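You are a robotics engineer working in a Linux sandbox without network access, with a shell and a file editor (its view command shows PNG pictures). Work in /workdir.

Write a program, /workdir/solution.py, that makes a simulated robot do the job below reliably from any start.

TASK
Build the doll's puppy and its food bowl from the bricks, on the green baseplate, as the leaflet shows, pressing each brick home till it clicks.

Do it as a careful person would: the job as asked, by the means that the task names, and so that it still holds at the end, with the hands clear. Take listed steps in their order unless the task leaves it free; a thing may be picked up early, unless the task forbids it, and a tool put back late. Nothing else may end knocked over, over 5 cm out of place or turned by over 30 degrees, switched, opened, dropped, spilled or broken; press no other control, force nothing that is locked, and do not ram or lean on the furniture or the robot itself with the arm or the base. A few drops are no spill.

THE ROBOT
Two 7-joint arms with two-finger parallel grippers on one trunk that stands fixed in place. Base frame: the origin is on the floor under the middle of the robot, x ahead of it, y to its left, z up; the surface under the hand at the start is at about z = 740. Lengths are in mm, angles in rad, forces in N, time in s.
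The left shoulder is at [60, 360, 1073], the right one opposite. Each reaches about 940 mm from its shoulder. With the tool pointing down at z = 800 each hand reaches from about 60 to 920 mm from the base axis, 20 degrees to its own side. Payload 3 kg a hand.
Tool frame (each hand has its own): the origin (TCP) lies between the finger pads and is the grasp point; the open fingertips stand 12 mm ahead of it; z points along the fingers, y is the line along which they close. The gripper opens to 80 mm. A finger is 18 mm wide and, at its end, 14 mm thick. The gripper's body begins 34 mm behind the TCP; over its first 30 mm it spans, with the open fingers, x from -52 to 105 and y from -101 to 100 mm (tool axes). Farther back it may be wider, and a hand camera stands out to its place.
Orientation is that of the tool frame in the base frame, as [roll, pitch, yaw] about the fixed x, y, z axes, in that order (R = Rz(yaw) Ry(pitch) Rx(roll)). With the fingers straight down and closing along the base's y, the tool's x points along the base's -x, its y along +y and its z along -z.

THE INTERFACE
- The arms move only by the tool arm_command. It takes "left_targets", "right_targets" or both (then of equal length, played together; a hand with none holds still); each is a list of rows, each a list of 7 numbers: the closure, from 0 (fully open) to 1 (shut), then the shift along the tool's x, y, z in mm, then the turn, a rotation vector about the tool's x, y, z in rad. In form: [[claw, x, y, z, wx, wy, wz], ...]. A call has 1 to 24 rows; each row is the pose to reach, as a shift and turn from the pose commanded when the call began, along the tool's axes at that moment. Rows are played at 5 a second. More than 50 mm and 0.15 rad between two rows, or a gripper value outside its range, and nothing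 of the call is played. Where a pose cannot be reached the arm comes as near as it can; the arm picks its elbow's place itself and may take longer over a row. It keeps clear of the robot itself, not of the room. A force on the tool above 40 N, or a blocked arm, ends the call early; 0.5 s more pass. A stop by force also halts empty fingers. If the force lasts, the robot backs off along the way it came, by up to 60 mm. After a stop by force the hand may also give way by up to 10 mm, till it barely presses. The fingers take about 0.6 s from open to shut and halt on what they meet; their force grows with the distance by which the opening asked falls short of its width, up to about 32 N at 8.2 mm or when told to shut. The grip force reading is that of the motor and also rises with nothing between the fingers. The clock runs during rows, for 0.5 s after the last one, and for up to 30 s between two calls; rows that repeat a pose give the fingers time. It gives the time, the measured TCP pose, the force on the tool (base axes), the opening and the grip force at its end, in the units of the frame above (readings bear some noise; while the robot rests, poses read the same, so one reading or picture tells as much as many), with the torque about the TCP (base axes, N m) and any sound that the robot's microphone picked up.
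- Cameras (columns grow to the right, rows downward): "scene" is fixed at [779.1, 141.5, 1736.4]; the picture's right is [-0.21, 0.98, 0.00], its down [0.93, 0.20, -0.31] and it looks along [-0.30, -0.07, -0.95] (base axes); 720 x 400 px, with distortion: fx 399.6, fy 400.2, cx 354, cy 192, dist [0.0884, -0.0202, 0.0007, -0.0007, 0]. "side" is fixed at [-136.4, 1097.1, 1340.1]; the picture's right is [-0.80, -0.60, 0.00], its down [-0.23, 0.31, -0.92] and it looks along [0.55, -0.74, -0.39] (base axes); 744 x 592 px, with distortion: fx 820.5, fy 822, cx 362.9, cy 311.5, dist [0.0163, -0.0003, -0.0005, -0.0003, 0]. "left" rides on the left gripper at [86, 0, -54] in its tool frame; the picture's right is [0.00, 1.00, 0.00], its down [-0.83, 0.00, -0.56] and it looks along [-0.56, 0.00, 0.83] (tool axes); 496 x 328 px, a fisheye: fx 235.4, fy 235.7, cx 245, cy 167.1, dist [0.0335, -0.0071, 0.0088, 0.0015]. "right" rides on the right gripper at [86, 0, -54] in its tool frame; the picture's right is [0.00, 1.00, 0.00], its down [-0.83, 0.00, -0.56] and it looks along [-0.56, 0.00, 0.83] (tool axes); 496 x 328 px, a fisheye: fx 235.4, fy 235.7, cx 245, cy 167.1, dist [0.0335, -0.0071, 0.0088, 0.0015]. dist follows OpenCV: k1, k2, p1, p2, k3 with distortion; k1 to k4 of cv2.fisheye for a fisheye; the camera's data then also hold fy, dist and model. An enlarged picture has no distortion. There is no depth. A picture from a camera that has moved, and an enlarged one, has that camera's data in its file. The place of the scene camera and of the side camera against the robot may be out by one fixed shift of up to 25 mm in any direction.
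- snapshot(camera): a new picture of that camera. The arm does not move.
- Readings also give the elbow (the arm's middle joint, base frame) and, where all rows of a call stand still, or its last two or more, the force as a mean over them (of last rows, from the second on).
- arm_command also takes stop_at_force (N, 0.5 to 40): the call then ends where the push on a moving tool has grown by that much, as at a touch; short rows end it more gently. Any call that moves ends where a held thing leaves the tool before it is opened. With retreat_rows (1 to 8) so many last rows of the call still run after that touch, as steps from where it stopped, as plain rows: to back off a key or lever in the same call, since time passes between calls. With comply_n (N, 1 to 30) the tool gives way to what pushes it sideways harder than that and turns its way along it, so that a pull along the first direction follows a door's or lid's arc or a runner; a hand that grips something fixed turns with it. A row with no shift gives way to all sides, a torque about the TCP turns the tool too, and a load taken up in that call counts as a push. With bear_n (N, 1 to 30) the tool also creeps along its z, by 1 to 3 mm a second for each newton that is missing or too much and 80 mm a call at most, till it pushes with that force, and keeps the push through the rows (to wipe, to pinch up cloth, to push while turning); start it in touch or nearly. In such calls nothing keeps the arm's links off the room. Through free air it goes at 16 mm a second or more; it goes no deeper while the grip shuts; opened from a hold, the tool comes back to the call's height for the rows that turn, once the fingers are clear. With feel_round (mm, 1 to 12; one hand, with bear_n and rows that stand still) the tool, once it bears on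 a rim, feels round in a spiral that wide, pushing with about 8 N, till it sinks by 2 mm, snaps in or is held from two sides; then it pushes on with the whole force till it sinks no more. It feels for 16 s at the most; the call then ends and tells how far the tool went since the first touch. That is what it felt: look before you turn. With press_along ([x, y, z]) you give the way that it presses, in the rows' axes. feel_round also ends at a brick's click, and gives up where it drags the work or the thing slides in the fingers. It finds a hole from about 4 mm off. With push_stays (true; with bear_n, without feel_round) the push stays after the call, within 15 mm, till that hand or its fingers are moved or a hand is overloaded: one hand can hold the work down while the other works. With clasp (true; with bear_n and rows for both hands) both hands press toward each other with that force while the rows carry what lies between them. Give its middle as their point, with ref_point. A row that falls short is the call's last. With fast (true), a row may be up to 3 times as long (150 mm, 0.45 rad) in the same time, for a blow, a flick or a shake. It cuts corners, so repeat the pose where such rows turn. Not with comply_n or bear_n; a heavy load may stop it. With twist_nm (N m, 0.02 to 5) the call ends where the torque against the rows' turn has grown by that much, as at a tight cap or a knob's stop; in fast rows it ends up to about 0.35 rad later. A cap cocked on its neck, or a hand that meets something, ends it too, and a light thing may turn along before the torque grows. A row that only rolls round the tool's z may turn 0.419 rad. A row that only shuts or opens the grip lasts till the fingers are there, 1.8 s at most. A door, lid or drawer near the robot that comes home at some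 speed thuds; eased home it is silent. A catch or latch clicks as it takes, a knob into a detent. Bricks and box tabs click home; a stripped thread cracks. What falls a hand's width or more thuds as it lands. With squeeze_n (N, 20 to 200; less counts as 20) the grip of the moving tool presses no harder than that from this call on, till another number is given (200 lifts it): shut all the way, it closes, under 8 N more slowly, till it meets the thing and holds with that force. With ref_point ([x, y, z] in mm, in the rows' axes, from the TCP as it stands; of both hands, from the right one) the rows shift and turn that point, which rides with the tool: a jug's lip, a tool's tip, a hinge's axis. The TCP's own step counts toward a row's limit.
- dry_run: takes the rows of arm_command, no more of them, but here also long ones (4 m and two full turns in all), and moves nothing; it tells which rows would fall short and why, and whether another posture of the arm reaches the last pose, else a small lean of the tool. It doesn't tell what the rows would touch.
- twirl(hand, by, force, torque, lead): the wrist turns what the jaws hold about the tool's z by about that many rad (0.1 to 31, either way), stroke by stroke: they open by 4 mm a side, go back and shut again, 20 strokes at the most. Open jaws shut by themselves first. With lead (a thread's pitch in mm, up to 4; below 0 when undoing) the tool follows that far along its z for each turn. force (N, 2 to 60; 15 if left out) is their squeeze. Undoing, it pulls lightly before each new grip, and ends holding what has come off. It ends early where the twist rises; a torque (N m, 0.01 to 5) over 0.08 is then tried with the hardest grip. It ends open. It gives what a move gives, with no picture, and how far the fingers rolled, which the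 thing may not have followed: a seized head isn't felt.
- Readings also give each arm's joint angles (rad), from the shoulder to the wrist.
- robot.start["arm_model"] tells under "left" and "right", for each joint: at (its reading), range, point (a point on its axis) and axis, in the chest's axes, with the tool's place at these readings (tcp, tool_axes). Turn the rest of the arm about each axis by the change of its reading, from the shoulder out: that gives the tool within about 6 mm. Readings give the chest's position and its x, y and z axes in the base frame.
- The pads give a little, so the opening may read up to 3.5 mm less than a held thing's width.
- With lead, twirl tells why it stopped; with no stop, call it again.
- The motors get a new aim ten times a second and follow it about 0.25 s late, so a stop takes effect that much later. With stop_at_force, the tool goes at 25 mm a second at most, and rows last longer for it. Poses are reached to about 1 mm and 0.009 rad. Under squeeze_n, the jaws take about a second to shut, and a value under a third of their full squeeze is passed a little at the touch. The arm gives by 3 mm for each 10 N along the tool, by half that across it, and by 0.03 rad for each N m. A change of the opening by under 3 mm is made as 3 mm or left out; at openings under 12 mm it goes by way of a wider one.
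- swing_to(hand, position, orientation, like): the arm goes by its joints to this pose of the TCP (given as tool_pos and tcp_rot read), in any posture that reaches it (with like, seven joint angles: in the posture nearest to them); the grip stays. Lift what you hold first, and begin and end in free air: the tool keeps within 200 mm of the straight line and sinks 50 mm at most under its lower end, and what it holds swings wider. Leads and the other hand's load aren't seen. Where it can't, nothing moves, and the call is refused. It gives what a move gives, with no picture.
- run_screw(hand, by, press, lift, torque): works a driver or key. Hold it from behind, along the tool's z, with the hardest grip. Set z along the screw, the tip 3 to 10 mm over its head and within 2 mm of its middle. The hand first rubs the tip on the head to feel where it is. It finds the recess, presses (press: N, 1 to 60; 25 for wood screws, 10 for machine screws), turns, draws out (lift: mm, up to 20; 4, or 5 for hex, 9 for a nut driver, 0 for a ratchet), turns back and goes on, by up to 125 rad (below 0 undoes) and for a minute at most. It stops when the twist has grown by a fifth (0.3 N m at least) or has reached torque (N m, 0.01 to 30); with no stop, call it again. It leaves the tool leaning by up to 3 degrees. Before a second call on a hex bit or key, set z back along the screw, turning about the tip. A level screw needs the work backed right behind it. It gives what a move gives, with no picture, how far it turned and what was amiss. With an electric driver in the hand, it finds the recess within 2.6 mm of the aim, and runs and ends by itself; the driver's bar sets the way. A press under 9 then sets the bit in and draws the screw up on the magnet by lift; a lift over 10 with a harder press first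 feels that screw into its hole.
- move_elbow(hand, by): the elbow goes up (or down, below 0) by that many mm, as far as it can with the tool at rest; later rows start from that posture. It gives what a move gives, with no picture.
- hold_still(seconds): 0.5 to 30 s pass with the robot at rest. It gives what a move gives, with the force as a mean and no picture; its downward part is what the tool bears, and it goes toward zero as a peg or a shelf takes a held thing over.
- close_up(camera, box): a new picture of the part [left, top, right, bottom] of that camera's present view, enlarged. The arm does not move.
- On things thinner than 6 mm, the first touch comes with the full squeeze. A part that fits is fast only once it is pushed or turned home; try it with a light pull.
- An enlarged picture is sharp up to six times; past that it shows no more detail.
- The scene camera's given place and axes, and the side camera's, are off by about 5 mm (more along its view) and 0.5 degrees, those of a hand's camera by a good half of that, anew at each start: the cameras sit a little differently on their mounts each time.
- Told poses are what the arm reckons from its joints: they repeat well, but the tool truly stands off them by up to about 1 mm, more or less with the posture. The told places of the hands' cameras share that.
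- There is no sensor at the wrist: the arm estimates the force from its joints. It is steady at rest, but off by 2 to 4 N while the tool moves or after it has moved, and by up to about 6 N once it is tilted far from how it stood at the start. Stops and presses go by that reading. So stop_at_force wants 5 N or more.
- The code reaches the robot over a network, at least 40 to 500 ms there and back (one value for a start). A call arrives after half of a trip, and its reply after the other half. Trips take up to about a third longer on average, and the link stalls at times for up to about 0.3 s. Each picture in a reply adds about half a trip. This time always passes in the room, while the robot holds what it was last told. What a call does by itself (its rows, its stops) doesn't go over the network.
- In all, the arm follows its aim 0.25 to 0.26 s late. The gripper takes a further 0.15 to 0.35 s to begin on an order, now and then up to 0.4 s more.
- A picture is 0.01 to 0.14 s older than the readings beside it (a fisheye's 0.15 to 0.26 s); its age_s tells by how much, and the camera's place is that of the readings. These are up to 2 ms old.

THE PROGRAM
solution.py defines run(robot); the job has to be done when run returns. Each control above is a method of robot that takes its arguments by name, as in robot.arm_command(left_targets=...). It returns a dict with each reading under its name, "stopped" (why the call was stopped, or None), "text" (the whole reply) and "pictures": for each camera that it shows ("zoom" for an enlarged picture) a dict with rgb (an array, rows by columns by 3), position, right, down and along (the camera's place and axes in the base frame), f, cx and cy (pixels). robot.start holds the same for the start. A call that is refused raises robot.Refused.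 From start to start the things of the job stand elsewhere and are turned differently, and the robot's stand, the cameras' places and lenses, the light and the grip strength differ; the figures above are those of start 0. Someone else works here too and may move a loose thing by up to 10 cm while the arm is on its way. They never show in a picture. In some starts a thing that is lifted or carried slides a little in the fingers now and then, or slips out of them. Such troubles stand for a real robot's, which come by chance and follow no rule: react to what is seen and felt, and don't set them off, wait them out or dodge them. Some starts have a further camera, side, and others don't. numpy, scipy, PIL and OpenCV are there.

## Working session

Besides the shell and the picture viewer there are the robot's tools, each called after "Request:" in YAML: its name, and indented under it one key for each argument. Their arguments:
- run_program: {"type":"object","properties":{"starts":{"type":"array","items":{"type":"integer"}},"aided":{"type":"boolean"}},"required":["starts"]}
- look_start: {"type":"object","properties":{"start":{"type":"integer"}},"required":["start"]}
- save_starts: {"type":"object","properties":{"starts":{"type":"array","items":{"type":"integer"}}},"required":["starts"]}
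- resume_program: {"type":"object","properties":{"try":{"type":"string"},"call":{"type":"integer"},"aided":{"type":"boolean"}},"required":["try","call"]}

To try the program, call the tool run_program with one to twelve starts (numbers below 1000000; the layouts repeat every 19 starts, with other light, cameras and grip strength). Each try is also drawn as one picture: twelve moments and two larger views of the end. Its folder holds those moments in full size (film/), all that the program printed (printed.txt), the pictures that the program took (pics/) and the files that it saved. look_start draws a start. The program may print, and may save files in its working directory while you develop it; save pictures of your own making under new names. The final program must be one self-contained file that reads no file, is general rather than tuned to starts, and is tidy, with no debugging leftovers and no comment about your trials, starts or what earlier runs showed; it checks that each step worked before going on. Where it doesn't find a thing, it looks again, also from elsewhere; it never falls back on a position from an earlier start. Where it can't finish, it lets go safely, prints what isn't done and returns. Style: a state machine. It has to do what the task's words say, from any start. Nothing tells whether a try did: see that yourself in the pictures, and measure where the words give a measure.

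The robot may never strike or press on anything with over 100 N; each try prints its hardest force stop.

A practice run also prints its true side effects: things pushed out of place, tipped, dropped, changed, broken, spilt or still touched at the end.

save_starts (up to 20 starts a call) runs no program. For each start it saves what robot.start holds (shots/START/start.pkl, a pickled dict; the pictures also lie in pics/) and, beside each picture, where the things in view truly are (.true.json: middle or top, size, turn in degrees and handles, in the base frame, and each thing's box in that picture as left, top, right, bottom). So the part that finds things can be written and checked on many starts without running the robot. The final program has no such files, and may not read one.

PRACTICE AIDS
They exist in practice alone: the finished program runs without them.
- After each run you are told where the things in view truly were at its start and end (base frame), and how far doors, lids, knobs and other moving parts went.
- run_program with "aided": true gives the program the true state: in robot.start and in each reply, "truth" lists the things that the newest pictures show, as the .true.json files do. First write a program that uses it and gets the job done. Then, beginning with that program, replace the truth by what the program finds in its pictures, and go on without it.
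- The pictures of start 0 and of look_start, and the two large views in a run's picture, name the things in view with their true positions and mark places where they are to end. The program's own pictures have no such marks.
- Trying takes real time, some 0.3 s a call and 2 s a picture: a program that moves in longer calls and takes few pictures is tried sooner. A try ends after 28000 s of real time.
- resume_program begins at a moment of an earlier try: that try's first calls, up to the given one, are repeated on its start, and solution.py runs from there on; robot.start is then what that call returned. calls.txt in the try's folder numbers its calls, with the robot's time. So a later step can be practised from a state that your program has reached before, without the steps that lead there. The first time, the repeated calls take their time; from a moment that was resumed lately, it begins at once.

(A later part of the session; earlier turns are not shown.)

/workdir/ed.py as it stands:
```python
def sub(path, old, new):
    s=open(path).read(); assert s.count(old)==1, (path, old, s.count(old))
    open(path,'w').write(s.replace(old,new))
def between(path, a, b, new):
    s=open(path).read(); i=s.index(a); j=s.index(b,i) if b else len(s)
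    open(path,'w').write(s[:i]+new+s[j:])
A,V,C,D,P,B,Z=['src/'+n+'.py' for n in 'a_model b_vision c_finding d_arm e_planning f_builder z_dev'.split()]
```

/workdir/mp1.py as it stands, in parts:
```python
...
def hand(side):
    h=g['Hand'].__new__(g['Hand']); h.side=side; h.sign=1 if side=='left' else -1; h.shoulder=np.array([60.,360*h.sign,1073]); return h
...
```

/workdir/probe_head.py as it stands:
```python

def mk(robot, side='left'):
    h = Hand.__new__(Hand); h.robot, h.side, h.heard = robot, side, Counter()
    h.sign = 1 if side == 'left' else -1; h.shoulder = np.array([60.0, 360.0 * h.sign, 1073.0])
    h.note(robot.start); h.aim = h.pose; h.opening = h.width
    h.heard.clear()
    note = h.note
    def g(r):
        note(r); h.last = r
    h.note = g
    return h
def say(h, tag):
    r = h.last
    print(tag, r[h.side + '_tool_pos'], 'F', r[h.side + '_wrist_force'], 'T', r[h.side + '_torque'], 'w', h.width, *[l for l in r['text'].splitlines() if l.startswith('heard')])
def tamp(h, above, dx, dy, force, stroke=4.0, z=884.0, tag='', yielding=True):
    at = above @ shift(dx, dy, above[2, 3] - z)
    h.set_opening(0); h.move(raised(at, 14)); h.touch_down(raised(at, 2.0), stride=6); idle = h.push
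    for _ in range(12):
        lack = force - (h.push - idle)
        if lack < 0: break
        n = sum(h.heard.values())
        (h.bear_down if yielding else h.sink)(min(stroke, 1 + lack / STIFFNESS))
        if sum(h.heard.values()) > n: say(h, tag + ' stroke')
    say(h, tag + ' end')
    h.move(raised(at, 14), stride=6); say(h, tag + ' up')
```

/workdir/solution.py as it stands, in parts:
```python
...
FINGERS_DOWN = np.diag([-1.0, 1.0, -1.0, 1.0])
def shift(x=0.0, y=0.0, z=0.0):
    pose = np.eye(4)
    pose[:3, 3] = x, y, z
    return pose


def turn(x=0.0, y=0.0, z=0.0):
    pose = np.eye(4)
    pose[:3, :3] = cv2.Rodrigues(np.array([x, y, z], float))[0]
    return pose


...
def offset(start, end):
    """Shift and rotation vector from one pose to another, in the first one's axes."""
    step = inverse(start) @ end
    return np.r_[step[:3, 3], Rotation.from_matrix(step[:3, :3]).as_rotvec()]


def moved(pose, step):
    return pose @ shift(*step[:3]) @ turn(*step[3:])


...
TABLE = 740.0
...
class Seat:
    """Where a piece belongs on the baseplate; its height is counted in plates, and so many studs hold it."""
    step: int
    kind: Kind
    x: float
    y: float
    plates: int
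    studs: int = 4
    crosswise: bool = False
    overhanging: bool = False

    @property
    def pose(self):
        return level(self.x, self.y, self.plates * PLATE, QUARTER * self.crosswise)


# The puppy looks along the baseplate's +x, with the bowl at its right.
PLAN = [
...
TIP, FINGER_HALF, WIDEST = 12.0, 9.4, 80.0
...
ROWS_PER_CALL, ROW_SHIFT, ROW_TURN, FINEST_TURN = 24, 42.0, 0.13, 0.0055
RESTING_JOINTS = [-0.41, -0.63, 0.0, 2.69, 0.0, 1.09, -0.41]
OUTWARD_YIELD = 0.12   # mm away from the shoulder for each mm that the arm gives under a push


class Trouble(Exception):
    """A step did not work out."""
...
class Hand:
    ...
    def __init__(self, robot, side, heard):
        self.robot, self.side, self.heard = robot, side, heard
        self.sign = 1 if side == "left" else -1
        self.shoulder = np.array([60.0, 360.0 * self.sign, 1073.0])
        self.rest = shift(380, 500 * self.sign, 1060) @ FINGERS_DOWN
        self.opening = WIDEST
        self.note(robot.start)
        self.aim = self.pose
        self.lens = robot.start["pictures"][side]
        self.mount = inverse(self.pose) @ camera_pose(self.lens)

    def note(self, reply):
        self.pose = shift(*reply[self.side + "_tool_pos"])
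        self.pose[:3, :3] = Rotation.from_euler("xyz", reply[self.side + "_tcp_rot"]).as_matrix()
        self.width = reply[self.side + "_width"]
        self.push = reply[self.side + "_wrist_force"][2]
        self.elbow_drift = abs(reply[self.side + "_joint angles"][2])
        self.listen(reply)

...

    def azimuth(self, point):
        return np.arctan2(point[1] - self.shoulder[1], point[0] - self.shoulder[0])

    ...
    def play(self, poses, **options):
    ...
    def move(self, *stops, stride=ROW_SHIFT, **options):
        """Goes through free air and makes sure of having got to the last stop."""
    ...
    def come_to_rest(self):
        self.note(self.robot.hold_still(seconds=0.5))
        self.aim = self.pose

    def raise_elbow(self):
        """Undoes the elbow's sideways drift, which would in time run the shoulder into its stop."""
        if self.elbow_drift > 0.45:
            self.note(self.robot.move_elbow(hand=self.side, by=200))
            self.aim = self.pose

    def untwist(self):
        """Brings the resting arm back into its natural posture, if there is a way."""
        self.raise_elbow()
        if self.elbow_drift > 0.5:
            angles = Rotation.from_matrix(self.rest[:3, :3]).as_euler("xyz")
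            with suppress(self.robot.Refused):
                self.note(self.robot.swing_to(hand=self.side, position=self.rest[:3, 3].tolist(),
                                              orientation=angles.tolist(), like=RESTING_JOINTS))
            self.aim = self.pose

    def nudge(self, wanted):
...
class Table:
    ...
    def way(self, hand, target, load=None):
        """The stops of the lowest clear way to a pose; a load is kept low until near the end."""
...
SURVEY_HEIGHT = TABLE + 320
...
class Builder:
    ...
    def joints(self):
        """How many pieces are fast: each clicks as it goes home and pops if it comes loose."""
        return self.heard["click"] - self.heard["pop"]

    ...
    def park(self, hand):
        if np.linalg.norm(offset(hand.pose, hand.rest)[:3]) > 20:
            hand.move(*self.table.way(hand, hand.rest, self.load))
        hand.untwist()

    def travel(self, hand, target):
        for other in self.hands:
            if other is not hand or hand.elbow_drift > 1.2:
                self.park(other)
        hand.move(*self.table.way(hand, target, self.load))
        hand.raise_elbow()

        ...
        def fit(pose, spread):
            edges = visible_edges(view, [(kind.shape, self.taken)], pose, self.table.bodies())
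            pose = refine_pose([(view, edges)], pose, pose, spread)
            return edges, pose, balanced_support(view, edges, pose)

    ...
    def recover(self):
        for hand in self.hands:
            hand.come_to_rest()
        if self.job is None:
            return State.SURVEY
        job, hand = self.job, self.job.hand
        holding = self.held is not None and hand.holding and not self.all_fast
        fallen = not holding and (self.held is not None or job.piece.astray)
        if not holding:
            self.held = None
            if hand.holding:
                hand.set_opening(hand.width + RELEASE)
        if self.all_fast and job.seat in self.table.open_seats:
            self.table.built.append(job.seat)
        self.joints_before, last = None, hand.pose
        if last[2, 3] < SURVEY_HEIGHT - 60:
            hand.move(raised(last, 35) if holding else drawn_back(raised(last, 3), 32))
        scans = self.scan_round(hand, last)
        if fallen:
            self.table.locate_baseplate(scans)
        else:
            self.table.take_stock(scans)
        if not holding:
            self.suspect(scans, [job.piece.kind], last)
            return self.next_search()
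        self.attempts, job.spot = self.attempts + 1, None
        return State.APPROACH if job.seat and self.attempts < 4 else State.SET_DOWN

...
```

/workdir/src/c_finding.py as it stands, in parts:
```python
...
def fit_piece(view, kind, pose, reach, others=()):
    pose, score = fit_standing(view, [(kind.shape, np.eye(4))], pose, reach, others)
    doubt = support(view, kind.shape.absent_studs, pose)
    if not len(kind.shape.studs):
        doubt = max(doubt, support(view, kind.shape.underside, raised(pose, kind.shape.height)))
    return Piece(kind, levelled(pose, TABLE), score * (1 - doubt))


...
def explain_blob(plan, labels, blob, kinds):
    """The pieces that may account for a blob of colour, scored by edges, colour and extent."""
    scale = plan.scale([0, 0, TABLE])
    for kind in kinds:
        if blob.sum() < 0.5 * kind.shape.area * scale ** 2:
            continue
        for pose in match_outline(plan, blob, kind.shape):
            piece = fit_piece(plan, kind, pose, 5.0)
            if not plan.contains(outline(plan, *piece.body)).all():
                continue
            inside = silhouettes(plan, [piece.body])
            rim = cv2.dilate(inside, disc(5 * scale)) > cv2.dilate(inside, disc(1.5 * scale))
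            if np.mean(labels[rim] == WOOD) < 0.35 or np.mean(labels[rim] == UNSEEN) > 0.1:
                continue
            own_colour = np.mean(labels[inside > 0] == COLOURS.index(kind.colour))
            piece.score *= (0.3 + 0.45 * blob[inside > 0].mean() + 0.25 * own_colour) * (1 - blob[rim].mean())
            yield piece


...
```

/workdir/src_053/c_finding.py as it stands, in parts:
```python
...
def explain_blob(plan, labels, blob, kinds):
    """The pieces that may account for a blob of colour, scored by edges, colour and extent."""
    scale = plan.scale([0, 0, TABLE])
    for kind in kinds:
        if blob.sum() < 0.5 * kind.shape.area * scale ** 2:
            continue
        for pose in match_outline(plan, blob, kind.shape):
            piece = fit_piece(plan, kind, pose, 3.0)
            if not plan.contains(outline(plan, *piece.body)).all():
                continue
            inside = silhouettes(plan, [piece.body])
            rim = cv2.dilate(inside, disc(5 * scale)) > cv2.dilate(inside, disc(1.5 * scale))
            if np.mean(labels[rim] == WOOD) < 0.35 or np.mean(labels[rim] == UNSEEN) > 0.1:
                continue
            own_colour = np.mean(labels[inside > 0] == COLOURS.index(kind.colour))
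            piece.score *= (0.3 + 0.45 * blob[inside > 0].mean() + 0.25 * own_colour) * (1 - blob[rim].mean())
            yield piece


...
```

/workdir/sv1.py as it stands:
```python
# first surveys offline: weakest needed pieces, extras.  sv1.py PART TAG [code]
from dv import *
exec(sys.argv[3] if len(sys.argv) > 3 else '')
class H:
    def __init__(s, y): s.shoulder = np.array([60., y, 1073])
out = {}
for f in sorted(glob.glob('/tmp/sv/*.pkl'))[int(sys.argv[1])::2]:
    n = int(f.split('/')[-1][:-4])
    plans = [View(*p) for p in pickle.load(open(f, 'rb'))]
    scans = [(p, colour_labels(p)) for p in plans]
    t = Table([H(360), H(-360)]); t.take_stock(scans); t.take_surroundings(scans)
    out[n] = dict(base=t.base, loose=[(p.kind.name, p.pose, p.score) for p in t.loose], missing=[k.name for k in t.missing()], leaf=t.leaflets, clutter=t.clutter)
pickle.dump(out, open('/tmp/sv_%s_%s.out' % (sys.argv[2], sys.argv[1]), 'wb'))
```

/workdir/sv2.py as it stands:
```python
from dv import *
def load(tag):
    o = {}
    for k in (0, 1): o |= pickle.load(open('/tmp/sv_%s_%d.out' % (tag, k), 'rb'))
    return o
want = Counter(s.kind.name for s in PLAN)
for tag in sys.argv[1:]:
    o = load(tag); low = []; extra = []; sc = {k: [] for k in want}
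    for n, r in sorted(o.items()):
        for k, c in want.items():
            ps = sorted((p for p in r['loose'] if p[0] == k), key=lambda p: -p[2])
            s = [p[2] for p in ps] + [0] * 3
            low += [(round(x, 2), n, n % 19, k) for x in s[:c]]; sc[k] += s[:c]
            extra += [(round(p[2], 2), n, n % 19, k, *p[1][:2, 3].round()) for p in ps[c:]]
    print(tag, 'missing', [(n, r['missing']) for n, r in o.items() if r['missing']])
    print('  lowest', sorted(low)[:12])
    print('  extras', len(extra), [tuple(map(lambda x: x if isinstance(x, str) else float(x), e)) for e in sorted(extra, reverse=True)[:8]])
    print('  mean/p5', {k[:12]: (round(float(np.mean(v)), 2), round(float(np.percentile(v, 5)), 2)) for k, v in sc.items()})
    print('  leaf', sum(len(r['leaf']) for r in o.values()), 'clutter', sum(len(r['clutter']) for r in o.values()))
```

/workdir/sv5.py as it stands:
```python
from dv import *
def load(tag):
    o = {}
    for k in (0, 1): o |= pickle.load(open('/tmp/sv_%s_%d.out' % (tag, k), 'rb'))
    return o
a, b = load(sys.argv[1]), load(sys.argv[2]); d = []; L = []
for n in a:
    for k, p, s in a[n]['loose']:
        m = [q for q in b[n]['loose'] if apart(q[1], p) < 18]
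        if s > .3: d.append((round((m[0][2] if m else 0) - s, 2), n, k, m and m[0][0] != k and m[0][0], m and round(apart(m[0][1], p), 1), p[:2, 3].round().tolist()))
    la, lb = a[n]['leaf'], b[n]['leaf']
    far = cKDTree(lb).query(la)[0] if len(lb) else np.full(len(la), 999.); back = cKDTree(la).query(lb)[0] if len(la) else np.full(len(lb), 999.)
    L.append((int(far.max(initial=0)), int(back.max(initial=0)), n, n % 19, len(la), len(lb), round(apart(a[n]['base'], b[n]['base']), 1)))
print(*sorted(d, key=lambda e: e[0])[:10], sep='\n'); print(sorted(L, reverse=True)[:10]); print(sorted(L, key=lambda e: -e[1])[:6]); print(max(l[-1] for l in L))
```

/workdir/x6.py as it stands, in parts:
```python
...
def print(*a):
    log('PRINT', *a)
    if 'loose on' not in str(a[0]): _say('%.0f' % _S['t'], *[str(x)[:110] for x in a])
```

View /workdir/v/m.png

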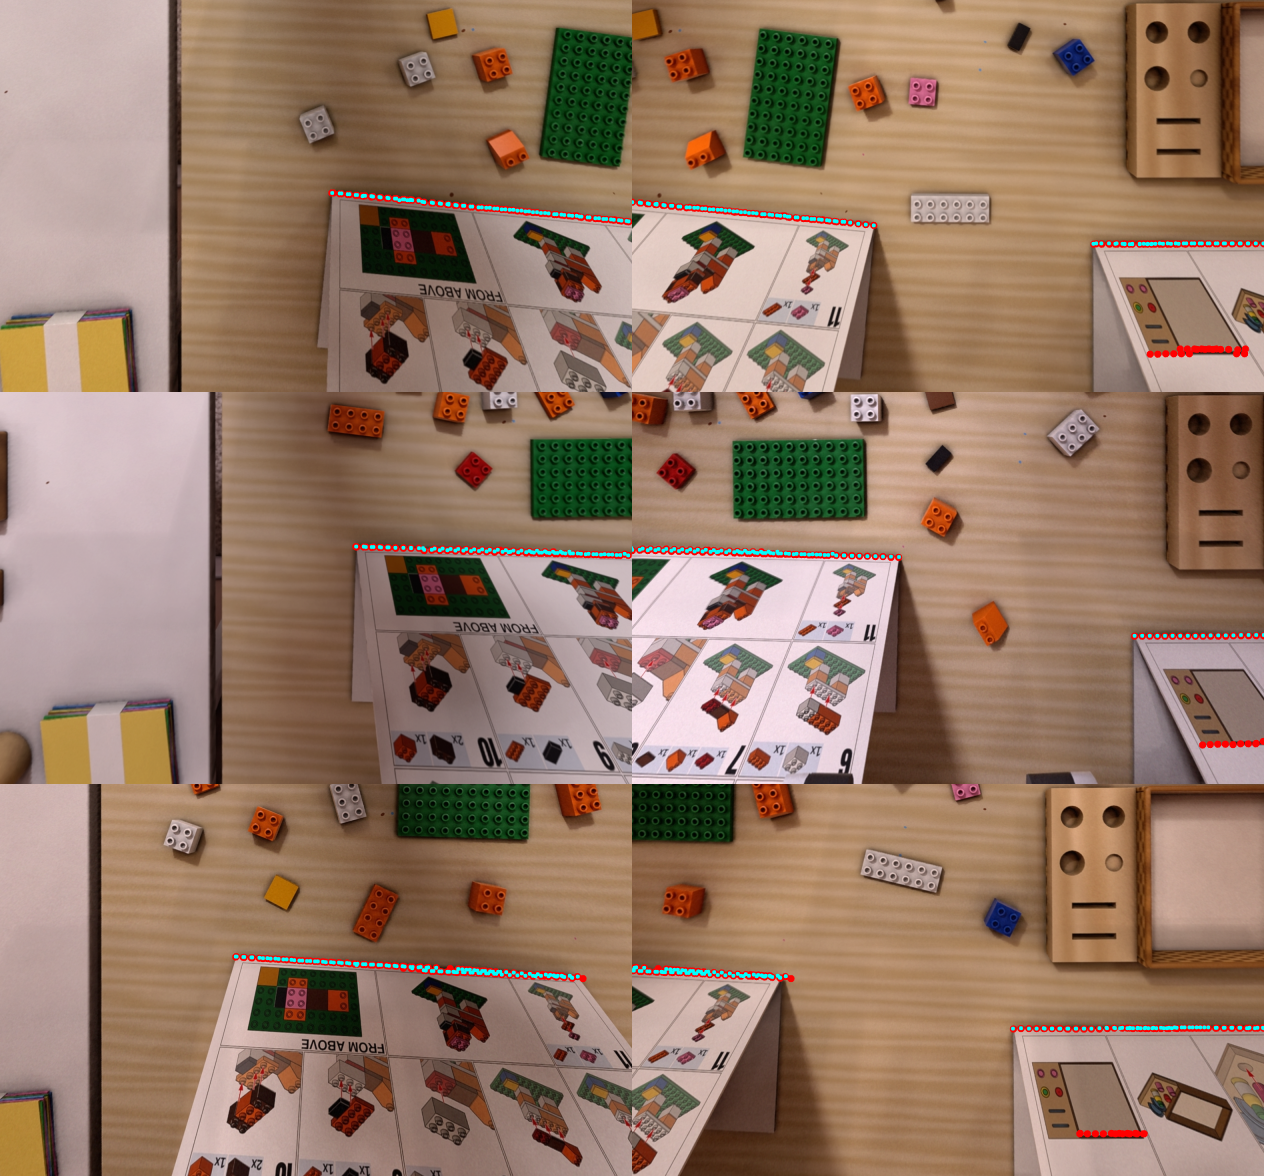

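```bash
cd /workdir && python3 - <<'EOF'
from ed import *
sub(C, 'piece = fit_piece(plan, kind, pose, 5.0)', 'piece = fit_piece(plan, kind, pose, 3.0)')
EOF
export OMP_NUM_THREADS=1; (python3 sv1.py 0 b & python3 sv1.py 1 b; wait) > /tmp/svb.log 2>&1 &
sleep 3; cat > j5.py <<'EOF'
import glob, re
for f in sorted(glob.glob('/workdir/runs/0[2-5]*/log.txt')):
    rows = []
    for l in open(f):
        m = re.search(r' j ((?:-?\d+\.\d ?){7})', l)
        if m: rows.append([float(x) for x in m.group(1).split()])
    if not rows: continue
    j5 = max(abs(r[4]) for r in rows); j6 = min(r[5] for r in rows)
    if j5 > 0.8 or j6 < 0.15: print(f.split('/')[-2], 'max|j5|', j5, 'min j6', j6, [(r[4], r[5]) for r in rows if r[5] < 0.2 or abs(r[4]) > 1.0][:12])
EOF
python3 j5.py
```

```text
024_start0 max|j5| 1.3 min j6 0.1 [(-1.3, 0.1), (-1.3, 0.1), (-1.3, 0.1), (-1.3, 0.1)]
024_start10 max|j5| 1.3 min j6 -0.1 [(1.3, 0.2), (-0.7, -0.1), (-0.7, -0.1), (-0.7, -0.1)]
024_start11 max|j5| 1.3 min j6 0.1 [(0.0, 0.1), (0.0, 0.1), (1.2, 0.7), (1.3, 0.7), (1.3, 0.7), (1.3, 0.7)]
024_start12 max|j5| 1.0 min j6 0.1 [(0.2, 0.1), (0.2, 0.1), (0.3, 0.1), (0.3, 0.1), (0.3, 0.1), (-0.4, 0.1), (-0.4, 0.1), (0.1, 0.1), (0.1, 0.1)]
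024_start3 max|j5| 1.0 min j6 0.0 [(-0.4, 0.1), (-0.4, 0.1), (-0.1, 0.1), (-0.2, 0.1), (-0.2, 0.0), (-0.2, 0.0)]
024_start4 max|j5| 2.1 min j6 0.3 [(1.1, 0.7), (1.1, 0.7), (-2.0, 0.9), (-2.1, 0.9), (-2.1, 0.9), (-2.1, 0.9), (-1.2, 1.3)]
024_start5 max|j5| 1.0 min j6 0.1 [(-0.2, 0.1), (-0.2, 0.1)]
024_start6 max|j5| 1.4 min j6 -0.1 [(-0.1, 0.1), (-0.1, 0.1), (1.4, 0.3), (-0.5, -0.0), (-0.5, -0.1), (-0.5, -0.1), (0.0, 0.1), (0.0, 0.1), (0.0, 0.1)]
025_start0 max|j5| 1.1 min j6 0.1 [(1.1, 1.3), (1.1, 1.2), (1.1, 1.2), (1.1, 1.3), (-0.1, 0.1), (-0.1, 0.1)]
025_start1 max|j5| 0.8 min j6 -0.3 [(0.7, -0.1), (0.7, -0.2), (0.7, -0.2), (0.7, -0.2), (0.7, -0.3), (0.7, -0.3), (0.7, -0.3), (0.7, -0.3), (-0.4, -0.2), (-0.3, -0.3), (-0.3, -0.3), (-0.4, -0.2)]
025_start18 max|j5| 1.2 min j6 -0.1 [(-1.1, -0.0), (-1.2, -0.1)]
025_start3 max|j5| 1.2 min j6 -0.1 [(-0.1, 0.1), (-0.1, 0.1), (-0.4, 0.1), (-0.4, 0.1), (-0.3, 0.1), (-0.3, 0.1), (-0.2, 0.1), (-0.2, 0.1), (-0.3, 0.0), (-0.3, 0.0), (0.3, 0.1), (0.4, 0.0)]
025_start4 max|j5| 0.6 min j6 -0.2 [(0.1, 0.1), (0.1, 0.1), (0.1, 0.1), (0.2, 0.1), (0.3, -0.2), (0.3, -0.2), (0.3, -0.2), (0.3, -0.2)]
025_start5 max|j5| 1.0 min j6 0.1 [(-0.2, 0.1), (-0.2, 0.1)]
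025_start6 max|j5| 0.6 min j6 0.0 [(-0.2, 0.1), (-0.3, 0.1), (-0.3, 0.0), (-0.3, 0.0)]
025_start7 max|j5| 1.1 min j6 -0.0 [(-0.8, -0.0), (-1.1, 0.4), (-1.1, 0.9), (-1.1, 0.9), (-1.1, 0.9), (-1.1, 0.9), (0.2, 0.1), (0.2, 0.1)]
028_start10 max|j5| 1.7 min j6 0.0 [(0.2, 0.1), (0.2, 0.1), (-0.1, 0.1), (-0.1, 0.1), (-0.1, 0.0), (-0.1, 0.0), (-0.4, 0.1), (-0.4, 0.1), (-0.5, 0.0), (-0.5, 0.0), (-0.1, 0.1), (-0.1, 0.1)]
028_start11 max|j5| 0.9 min j6 0.1 [(-0.0, 0.1), (-0.0, 0.1), (-0.3, 0.1), (-0.3, 0.1), (-0.6, 0.1), (-0.6, 0.1), (0.9, 0.1), (0.9, 0.1), (-0.5, 0.1), (-0.5, 0.1), (-0.5, 0.1)]
028_start12 max|j5| 0.9 min j6 0.1 [(0.3, 0.1), (0.3, 0.1), (-0.2, 0.1), (-0.3, 0.1), (-0.3, 0.1), (-0.2, 0.1), (-0.2, 0.1), (-0.2, 0.1)]
028_start14 max|j5| 0.7 min j6 0.1 [(-0.2, 0.1), (-0.3, 0.1), (-0.3, 0.1), (0.5, 0.1), (0.5, 0.1), (0.5, 0.1), (0.5, 0.1), (0.2, 0.1), (0.2, 0.1), (0.2, 0.1), (0.2, 0.1), (0.5, 0.1)]
028_start16 max|j5| 0.8 min j6 0.1 [(0.3, 0.1), (0.3, 0.1), (0.3, 0.1), (0.3, 0.1), (0.4, 0.1), (0.4, 0.1)]
028_start17 max|j5| 0.8 min j6 0.1 [(-0.0, 0.1), (-0.0, 0.1), (-0.3, 0.1), (-0.3, 0.1), (0.1, 0.1), (0.1, 0.1), (0.0, 0.1), (0.0, 0.1)]
028_start2 max|j5| 0.7 min j6 -0.3 [(0.0, -0.2), (0.0, -0.3), (0.0, -0.3), (0.0, -0.2)]
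028_start8 max|j5| 1.2 min j6 0.2 [(1.1, 0.3), (1.1, 0.3), (1.2, 0.2), (1.2, 0.2)]
028_start9 max|j5| 1.6 min j6 0.2 [(-1.5, 0.2), (-1.5, 0.2), (-1.6, 0.2), (-1.6, 0.2)]
030_start19 max|j5| 1.0 min j6 0.1 [(-0.1, 0.1), (-0.1, 0.1)]
030_start21 max|j5| 0.6 min j6 -0.3 [(0.3, -0.2), (0.3, -0.3), (0.3, -0.3), (0.3, -0.3), (-0.4, 0.1), (-0.4, 0.0), (-0.4, 0.0), (-0.4, 0.0)]
030_start22 max|j5| 0.8 min j6 -0.2 [(0.4, 0.1), (0.4, 0.1), (-0.2, 0.1), (-0.3, 0.1), (-0.3, 0.0), (-0.3, 0.0), (-0.2, 0.1), (-0.2, 0.0), (-0.2, -0.1), (-0.2, -0.1), (-0.4, 0.1), (-0.4, 0.1)]
030_start24 max|j5| 1.3 min j6 -0.2 [(-0.9, 0.1), (-1.0, 0.0), (-1.0, 0.0), (-0.9, 0.1), (-0.3, -0.2), (-0.3, -0.2), (-0.3, -0.2), (-0.3, -0.2), (0.1, -0.1), (-1.3, -0.2), (-1.3, -0.2), (-1.2, -0.1)]
030_start25 max|j5| 0.7 min j6 0.0 [(-0.3, 0.1), (-0.4, 0.1), (-0.5, 0.1), (-0.7, 0.0), (-0.7, 0.0), (-0.2, 0.1), (-0.2, 0.1), (0.5, 0.1), (0.5, 0.1), (0.5, 0.1), (0.2, 0.1), (0.2, 0.0)]
030_start26 max|j5| 0.6 min j6 0.1 [(0.4, 0.1), (0.4, 0.1)]
030_start27 max|j5| 1.0 min j6 0.2 []
030_start28 max|j5| 1.5 min j6 -0.1 [(-1.3, 0.0), (-1.3, -0.0), (-1.5, -0.1), (-1.5, -0.1)]
030_start29 max|j5| 1.1 min j6 0.0 [(-0.2, 0.1), (-0.2, 0.1), (-0.1, 0.1), (-0.1, 0.0), (-0.1, 0.0), (0.1, 0.1), (0.1, 0.1), (1.1, 0.2), (1.1, 0.2), (1.1, 0.2), (1.1, 0.2)]
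030_start37 max|j5| 0.8 min j6 -0.1 [(-0.7, 0.1), (-0.7, 0.1), (-0.8, -0.0), (-0.8, -0.1)]
032_start0 max|j5| 0.8 min j6 0.1 [(-0.3, 0.1), (-0.4, 0.1), (-0.4, 0.1), (-0.0, 0.1), (-0.0, 0.1)]
032_start1 max|j5| 0.6 min j6 0.1 [(-0.4, 0.1), (-0.4, 0.1), (-0.4, 0.1)]
032_start10 max|j5| 1.6 min j6 -0.3 [(0.2, 0.1), (0.2, 0.1), (0.1, -0.1), (0.1, -0.1), (0.1, -0.1), (0.1, -0.1), (0.4, 0.1), (0.4, 0.0), (0.4, 0.0), (-0.2, 0.1), (-0.2, 0.1), (0.4, -0.1)]
032_start11 max|j5| 1.1 min j6 -0.4 [(-0.1, 0.1), (-0.1, 0.1), (-0.9, -0.3), (-0.8, -0.4), (-0.8, -0.4), (-0.9, -0.3), (0.1, 0.1), (0.1, 0.1), (-0.3, 0.1), (-0.3, 0.1), (0.0, 0.1), (0.0, 0.1)]
032_start12 max|j5| 1.3 min j6 -0.3 [(0.2, 0.1), (0.2, 0.1), (-0.1, 0.1), (-0.1, 0.0), (-0.1, 0.0), (-0.4, 0.1), (-0.4, 0.1), (-0.2, 0.1), (-0.2, 0.1), (-0.2, 0.1), (-0.3, 0.1), (-0.3, 0.1)]
032_start13 max|j5| 0.6 min j6 -0.0 [(0.0, 0.1), (0.0, 0.1), (0.0, -0.0), (0.0, -0.0), (0.3, 0.1), (0.4, 0.1), (0.4, 0.0), (0.4, 0.0), (0.4, 0.1), (0.5, 0.1), (0.5, 0.1), (0.1, 0.1)]
032_start14 max|j5| 0.8 min j6 -0.2 [(-0.2, 0.1), (-0.3, 0.1), (-0.3, 0.1), (0.6, -0.1), (0.6, -0.2), (0.6, -0.2), (0.6, -0.1), (0.5, 0.1), (0.5, 0.1), (-0.2, 0.1), (-0.2, 0.1), (0.8, 0.1)]
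032_start16 max|j5| 1.6 min j6 -0.1 [(-0.1, 0.1), (-0.1, 0.1), (-0.1, 0.1), (-0.0, 0.1), (-0.0, 0.1), (-0.2, 0.1), (-0.2, 0.1), (-1.6, 0.6), (-1.6, 0.6), (-1.6, 0.6), (-1.6, 0.6), (-0.5, -0.1)]
032_start17 max|j5| 0.7 min j6 0.1 [(-0.0, 0.1), (-0.0, 0.1), (-0.3, 0.1), (-0.3, 0.1), (0.2, 0.1), (0.2, 0.1), (-0.1, 0.1), (-0.1, 0.1), (-0.1, 0.1), (-0.1, 0.1)]
032_start3 max|j5| 1.9 min j6 -0.1 [(0.3, 0.1), (0.3, 0.1), (-0.3, 0.1), (-0.3, 0.1), (-0.3, 0.1), (-0.3, 0.0), (-0.3, 0.0), (1.1, 0.0), (1.1, -0.1), (1.1, -0.1), (1.1, 0.0), (0.2, 0.1)]
032_start5 max|j5| 0.8 min j6 0.1 [(-0.2, 0.1), (-0.2, 0.1)]
032_start7 max|j5| 1.2 min j6 -0.5 [(-0.7, -0.3), (-0.6, -0.4), (-0.6, -0.4), (-0.7, -0.2), (0.4, 0.1), (0.4, 0.1), (-0.0, -0.3), (1.2, -0.5), (1.2, -0.5), (1.0, -0.5), (0.0, 0.1), (0.1, -0.3)]
033_start7 max|j5| 2.2 min j6 -0.1 [(0.6, -0.0), (0.6, -0.1), (0.6, -0.1), (0.6, -0.1), (0.6, -0.1), (-2.0, 0.3), (-2.1, 0.5), (-2.1, 0.5), (-2.2, 0.5)]
035_start123457 max|j5| 0.7 min j6 0.1 [(-0.2, 0.1), (-0.3, 0.1), (-0.3, 0.1), (-0.3, 0.1), (-0.3, 0.1), (-0.2, 0.1), (-0.2, 0.1), (-0.2, 0.1), (-0.2, 0.1), (-0.1, 0.1), (-0.1, 0.1), (-0.1, 0.1)]
035_start250001 max|j5| 0.8 min j6 -0.1 [(0.2, 0.1), (0.2, 0.1), (0.2, 0.1), (0.2, 0.1), (-0.7, 0.1), (-0.7, 0.1), (-0.7, -0.0), (-0.8, -0.1)]
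035_start333334 max|j5| 0.8 min j6 0.1 [(0.1, 0.1), (0.1, 0.1), (-0.3, 0.1), (-0.3, 0.1), (0.0, 0.1), (0.0, 0.1), (0.0, 0.1), (0.1, 0.1)]
035_start404040 max|j5| 0.8 min j6 0.1 [(-0.2, 0.1), (-0.2, 0.1)]
035_start5003 max|j5| 1.5 min j6 0.0 [(0.1, 0.1), (0.1, 0.1), (0.1, 0.0), (0.1, 0.0), (-0.0, 0.1), (-0.0, 0.1), (-1.4, 0.4), (-1.5, 0.3), (-1.5, 0.3), (-1.4, 0.4), (-0.1, 0.1), (-0.2, 0.0)]
035_start52 max|j5| 0.6 min j6 0.1 [(-0.2, 0.1), (-0.2, 0.1), (-0.2, 0.1), (-0.2, 0.1), (-0.2, 0.1), (-0.1, 0.1), (-0.1, 0.1), (0.1, 0.1), (0.2, 0.1), (0.2, 0.1), (0.1, 0.1), (0.1, 0.1)]
035_start70707 max|j5| 1.0 min j6 0.1 [(-0.1, 0.1), (-0.1, 0.1)]
035_start777778 max|j5| 0.8 min j6 -0.0 [(-0.0, 0.1), (-0.0, 0.1), (-0.1, -0.0), (-0.1, -0.0), (0.3, 0.1), (0.4, 0.1), (0.5, 0.0), (0.5, 0.0), (0.3, 0.1), (0.3, 0.1), (0.3, 0.1), (0.0, 0.1)]
035_start888889 max|j5| 0.9 min j6 -0.3 [(0.1, 0.1), (0.1, 0.1), (-0.2, 0.1), (-0.2, 0.1), (-0.2, 0.0), (-0.5, 0.1), (-0.5, 0.1), (0.5, 0.1), (0.5, 0.1), (-0.6, -0.2), (-0.6, -0.3), (-0.6, -0.3)]
035_start910111 max|j5| 1.1 min j6 -0.2 [(-0.1, 0.1), (-0.1, 0.1), (-0.3, 0.1), (-0.3, 0.1), (0.5, 0.1), (0.6, 0.0), (0.6, 0.0), (0.4, -0.1), (-1.1, -0.2), (-1.1, -0.2), (-0.9, -0.1), (-1.1, 1.0)]
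052_start0 max|j5| 0.7 min j6 0.1 [(-0.2, 0.1), (-0.2, 0.1)]
052_start1 max|j5| 0.6 min j6 0.1 [(-0.1, 0.1), (-0.1, 0.1), (-0.6, 0.1), (-0.6, 0.1), (-0.6, 0.1)]
052_start12 max|j5| 0.8 min j6 -0.3 [(0.3, 0.1), (0.3, 0.1), (0.2, 0.1), (0.3, 0.0), (0.3, 0.1), (-0.3, 0.1), (-0.3, 0.1), (0.4, 0.1), (0.4, 0.1), (-0.5, -0.2), (-0.5, -0.3), (-0.5, -0.3)]
052_start15 max|j5| 0.8 min j6 0.1 [(-0.1, 0.1), (-0.1, 0.1), (-0.1, 0.1), (-0.1, 0.1)]
052_start18 max|j5| 1.8 min j6 -0.2 [(-0.3, -0.2), (-0.3, -0.2), (-0.3, -0.2), (-0.3, -0.1), (-1.6, 0.3), (-1.6, 0.2), (-1.6, 0.2), (-1.8, 0.2), (-0.7, 0.1), (-0.7, 0.1), (-0.7, -0.0), (-0.8, -0.1)]
052_start2 max|j5| 0.9 min j6 -0.3 [(0.1, -0.2), (0.1, -0.3), (0.1, -0.3), (0.1, -0.2)]
052_start3 max|j5| 0.7 min j6 0.0 [(-0.1, 0.1), (-0.1, 0.1), (-0.1, 0.0), (-0.1, 0.0), (0.0, 0.1), (0.1, 0.0), (0.1, -0.0), (0.1, -0.0), (-0.1, 0.1), (-0.1, 0.1), (-0.3, 0.1), (-0.3, 0.1)]
052_start5 max|j5| 1.0 min j6 0.2 []
052_start8 max|j5| 1.0 min j6 0.2 []
052_start9 max|j5| 2.2 min j6 -0.0 [(1.1, 1.0), (1.1, 1.0), (1.1, 1.0), (1.1, 1.0), (-1.5, 0.1), (-1.9, -0.0), (-2.0, -0.0), (-2.0, -0.0), (-2.2, 0.0)]
054_start89 max|j5| 0.3 min j6 -0.0 [(-0.0, 0.1), (-0.0, 0.1), (-0.1, -0.0), (-0.1, -0.0)]
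```

```bash
cd /workdir && python3 - <<'EOF'
from ed import *
sub(D, '''        self.opening = WIDEST
        self.note(robot.start)''', '''        self.opening, self.shortfalls = WIDEST, 0
        self.note(robot.start)''')
sub(D, '''        self.elbow_drift = abs(reply[self.side + "_joint angles"][2])
''', '''        joints = reply[self.side + "_joint angles"]
        self.elbow_drift, self.wrist_twist = abs(joints[2]), abs(joints[4]) - joints[5]
''')
sub(D, '''    def azimuth(self, point):''', '''    @property
    def cramped(self):
        """Whether the arm is caught at the end of a joint's range, or its wrist has turned over toward one."""
        return self.shortfalls > 1 or self.wrist_twist > 2.2

    def azimuth(self, point):''')
sub(D, '''            self.aim = self.pose
            raise Trouble(f"the {self.side} hand fell short")
        self.aim = moved(self.aim, offset(self.aim, self.pose) / 2)
''', '''            self.aim, self.shortfalls = self.pose, self.shortfalls + 1
            raise Trouble(f"the {self.side} hand fell short")
        self.aim, self.shortfalls = moved(self.aim, offset(self.aim, self.pose) / 2), 0
''')
sub(D, '''    def untwist(self):
        """Brings the resting arm back into its natural posture, if there is a way."""
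        self.raise_elbow()
        if self.elbow_drift > 0.5:
            angles = Rotation.from_matrix(self.rest[:3, :3]).as_euler("xyz")
            with suppress(self.robot.Refused):
                self.note(self.robot.swing_to(hand=self.side, position=self.rest[:3, 3].tolist(),
                                              orientation=angles.tolist(), like=RESTING_JOINTS))
            self.aim = self.pose
''', '''    def hoist(self):
        """Rises clear of everything on the table, leaning outward so that the wrist need not bend."""
        place, azimuth = self.pose[:3, 3], self.azimuth(self.pose[:3, 3])
        outward = np.array([np.sin(azimuth), -np.cos(azimuth), 0]) / 500
        self.play([shift(*place + [0, 0, up]) @ turn(*up * outward) @ shift(*-place) @ self.pose
                   for up in np.arange(0, CLEAR_HEIGHT - place[2], 20)], stop_at_force=15)
        self.aim = self.pose

    def untwist(self):
        """Swings the arm, which must be high up, to its rest in its natural posture, if there is a way."""
        self.raise_elbow()
        if self.elbow_drift > 0.5 or self.cramped and self.pose[2, 3] > self.rest[2, 3] - 20:
            angles = Rotation.from_matrix(self.rest[:3, :3]).as_euler("xyz")
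            with suppress(self.robot.Refused):
                self.note(self.robot.swing_to(hand=self.side, position=self.rest[:3, 3].tolist(),
                                              orientation=angles.tolist(), like=RESTING_JOINTS))
            self.aim = self.pose
''')
sub(D, '''RESTING_JOINTS = [-0.41, -0.63, 0.0, 2.69, 0.0, 1.09, -0.41]
''', '''RESTING_JOINTS = [-0.41, -0.63, 0.0, 2.69, 0.0, 1.09, -0.41]
CLEAR_HEIGHT = TABLE + 440
''')
EOF
cat > xp.py <<'EOF'
def run(robot):
    h = mk(robot, 'right'); h.shortfalls = 0; h.rest = shift(380, 500 * h.sign, 1060) @ FINGERS_DOWN
    def j(tag): print(tag, h.pose[:3, 3].round(), h.pose[:3, 2].round(2), h.last['right_joint angles'], h.cramped, h.last['right_wrist_force'])
    h.come_to_rest(); j('start')
    h.hoist(); j('hoisted')
    h.untwist(); j('swung')
EOF
cat src/[a-y]_*.py probe_head.py xp.py > solution.py; python3 -m py_compile solution.py; sleep 240; cat /tmp/svb.log; ls /tmp/sv_b*
```

```text
ls: cannot access '/tmp/sv_b*': No such file or directory
```

```bash
cd /workdir && while pgrep -f sv1.py >/dev/null; do sleep 5; done; python3 sv2.py b | sed 's/np.float64//g'; python3 sv5.py old b | sed 's/np.float64//g' | head -5
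```

```text
b missing [(48, ['black 1x2 tile']), (86, ['black 1x2 tile']), (43, ['red 2x2 plate']), (64, ['blue 2x2 brick']), (70707, ['brown 2x2 tile', 'brown 1x2 brick']), (83, ['blue 2x2 brick'])]
  lowest [(0, 83, 7, 'blue 2x2 brick'), ((0.28), 48, 10, 'black 1x2 tile'), ((0.31), 64, 7, 'blue 2x2 brick'), ((0.32), 86, 10, 'black 1x2 tile'), ((0.35), 70707, 8, 'brown 1x2 brick'), ((0.36), 43, 5, 'red 2x2 plate'), ((0.36), 86, 10, 'orange 2x2 brick'), ((0.36), 70707, 8, 'brown 2x2 tile'), ((0.37), 92, 16, 'black 1x2 tile'), ((0.38), 88, 12, 'brown 1x2 brick'), ((0.38), 92, 16, 'orange sloped brick'), ((0.39), 70707, 8, 'blue 2x2 brick')]
  extras 6 [(0.28, 888889.0, 12.0, 'black 1x2 tile', 337.0, 46.0), (0.28, 333334.0, 17.0, 'black 1x2 tile', 336.0, 50.0), (0.28, 88.0, 12.0, 'black 1x2 tile', 335.0, 45.0), (0.27, 20482.0, 0.0, 'black 1x2 tile', 336.0, 48.0), (0.27, 95.0, 0.0, 'black 1x2 tile', 338.0, 36.0), (0.26, 271828.0, 14.0, 'black 1x2 tile', 336.0, 50.0)]
  mean/p5 {'white 2x2 br': (0.67, 0.5), 'orange 2x2 b': (0.62, 0.47), 'blue 2x2 bri': (0.59, 0.4), 'yellow 2x2 t': (0.6, 0.5), 'white 2x6 pl': (0.71, 0.54), 'orange 2x4 b': (0.64, 0.51), 'brown 2x2 ti': (0.62, 0.48), 'red 2x2 plat': (0.64, 0.5), 'orange slope': (0.59, 0.45), 'white 2x3 br': (0.67, 0.55), 'orange 2x4 p': (0.67, 0.54), 'black 1x2 ti': (0.55, 0.4), 'brown 1x2 br': (0.6, 0.42), 'pink 2x2 pla': (0.65, 0.52)}
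  leaf 284857 clutter 294624
((-0.57), 83, 'blue 2x2 brick', [], [], [548.0, 97.0])
((-0.27), 64, 'blue 2x2 brick', False, 0.7, [549.0, 97.0])
((-0.11), 44, 'blue 2x2 brick', False, 0.3, [441.0, 55.0])
((-0.03), 42, 'blue 2x2 brick', False, 0.0, [519.0, 220.0])
((-0.03), 888889, 'white 2x2 brick', False, 0.2, [582.0, -229.0])
```

```bash
cd /workdir && sed -i "s/^for n, name in .*/for n, name in eval(sys.argv[1]):/" sv3.py && python3 sv3.py "[(83,'blue 2x2 brick'),(64,'blue 2x2 brick'),(44,'blue 2x2 brick'),(32,'brown 1x2 brick')]"
```

```text
83 blue 2x2 brick [549.    97.07] [131. 102.  73.] [ 21.76  39.64 109.41] [186.26 150.65 112.19]
64 blue 2x2 brick [549.    97.07] [140. 112.  84.] [21.23 35.43 95.18] [189.79 152.1  116.04]
44 blue 2x2 brick [440.36  57.26] [123.  96.  72.] [ 9.66 21.92 67.47] [174.14 141.48 104.13]
32 brown 1x2 brick [420.72 343.81] [137. 101.  72.] [59.09 19.61  6.88] [160.54 127.45  96.14]
```

View /workdir/v/m.png

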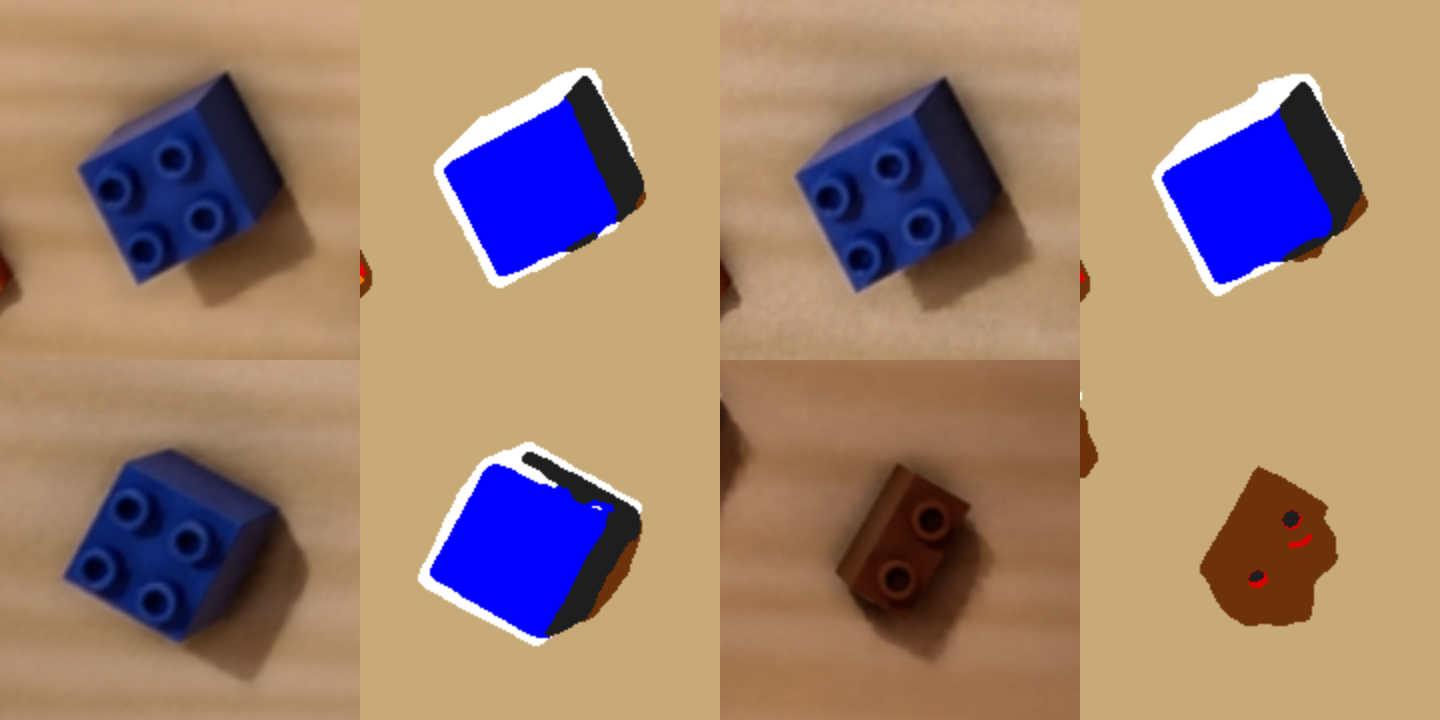

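Request:
resume_program:
  try: "053_start89"
  call: 100
  aided: true

```text
start 89: the program ran to its end; ended at 195 s after 4 calls; force stops 0; side effects: none; picture: runs/062_start89/film.png
truly, at the start (base frame, mm): green base plate middle [635.0, 82.0, 745.0], turned 46.0 degrees; white two-by-two brick middle [429.0, -304.0, 752.0], turned 40.0 degrees; white two-by-two brick middle [390.0, 277.0, 752.0], turned -30.0 degrees; orange two-by-two brick middle [420.0, 90.0, 752.0], turned -98.0 degrees; orange two-by-two brick middle [434.0, -200.0, 752.0], turned 112.0 degrees; blue two-by-two brick middle [582.0, 208.0, 752.0], turned -13.0 degrees; yellow two-by-two building tile middle [569.0, -135.0, 743.0], turned -75.0 degrees; white two-by-six building plate middle [403.0, 458.0, 745.0], turned 126.0 degrees; orange two-by-four brick middle [545.0, -205.0, 752.0], turned 55.0 degrees; white two-by-two brick middle [505.0, 119.0, 752.0], turned -44.0 degrees; brown two-by-two building tile middle [568.0, 404.0, 743.0], turned -157.0 degrees; orange two-by-two sloped brick middle [605.0, 306.0, 752.0], turned -110.0 degrees; red two-by-two building plate middle [473.0, -108.0, 745.0], turned -123.0 degrees; white two-by-three brick middle [458.0, 256.0, 752.0], turned 45.0 degrees; orange two-by-four building plate middle [634.0, -50.0, 745.0], turned 18.0 degrees; black one-by-two building tile middle [487.0, 18.0, 743.0], turned 18.0 degrees
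truly, at the end (base frame, mm): green base plate middle [635.0, 82.0, 745.0], turned 46.0 degrees; white two-by-two brick middle [429.0, -304.0, 752.0], turned 40.0 degrees; white two-by-two brick middle [390.0, 277.0, 752.0], turned -30.0 degrees; orange two-by-two brick middle [420.0, 90.0, 752.0], turned -98.0 degrees; orange two-by-two brick middle [434.0, -200.0, 752.0], turned 112.0 degrees; blue two-by-two brick middle [582.0, 208.0, 752.0], turned -13.0 degrees; yellow two-by-two building tile middle [569.0, -135.0, 743.0], turned -75.0 degrees; white two-by-six building plate middle [403.0, 458.0, 745.0], turned 126.0 degrees; orange two-by-four brick middle [545.0, -205.0, 752.0], turned 55.0 degrees; white two-by-two brick middle [505.0, 119.0, 752.0], turned -44.0 degrees; brown two-by-two building tile middle [568.0, 404.0, 743.0], turned -157.0 degrees; orange two-by-two sloped brick middle [605.0, 306.0, 752.0], turned -110.0 degrees; red two-by-two building plate middle [473.0, -108.0, 745.0], turned -123.0 degrees; white two-by-three brick middle [458.0, 256.0, 752.0], turned 45.0 degrees; orange two-by-four building plate middle [634.0, -50.0, 745.0], turned 18.0 degrees; black one-by-two building tile middle [487.0, 18.0, 743.0], turned 18.0 degrees
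start [674. -25. 903.] [ 0.56  0.06 -0.83] [0.922, 0.911, -0.59, 1.225, -2.845, -0.567, 0.946] True [1.0, -1.8, -0.9]
hoisted [ 674.  -25. 1164.] [ 0.86  0.23 -0.46] [1.417, 0.508, -1.18, 1.569, -2.464, -0.298, 0.6] True [1.2, 2.0, 0.3]
swung [ 380. -500. 1060.] [-0. -0. -1.] [-0.428, -0.616, 0.016, 2.686, 0.009, 1.073, -0.421] False [1.5, 0.4, 2.1]
```

```bash
cd /workdir && cp final_053.py solution.py && python3 - <<'EOF'
from ed import *
sub(C, 'piece = fit_piece(plan, kind, pose, 3.0)', 'piece = max((fit_piece(plan, kind, pose, reach) for reach in (3.0, 6.0)), key=lambda fit: fit.score)')
sub(B, '''        if np.linalg.norm(offset(hand.pose, hand.rest)[:3]) > 20:
            hand.move(*self.table.way(hand, hand.rest, self.load))
        hand.untwist()
''', '''        if hand.cramped:
            hand.hoist()
            hand.untwist()
        if np.linalg.norm(offset(hand.pose, hand.rest)[:3]) > 20:
            hand.move(*self.table.way(hand, hand.rest, self.load))
        hand.untwist()
''')
sub(B, 'if other is not hand or hand.elbow_drift > 1.2:', 'if other is not hand or hand.cramped or hand.elbow_drift > 1.2:')
sub(B, 'if last[2, 3] < SURVEY_HEIGHT - 60:', 'if last[2, 3] < SURVEY_HEIGHT - 60 and not hand.cramped:')
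EOF
export OMP_NUM_THREADS=1; time (python3 sv1.py 0 c & python3 sv1.py 1 c; wait); python3 sv2.py c | sed 's/np.float64//g'; python3 sv5.py old c | sed 's/np.float64//g' | head -4
```

```text
Still running in the background as job /tmp/bash_jobs.1000/67fca04feed0 (pid 16543).
```

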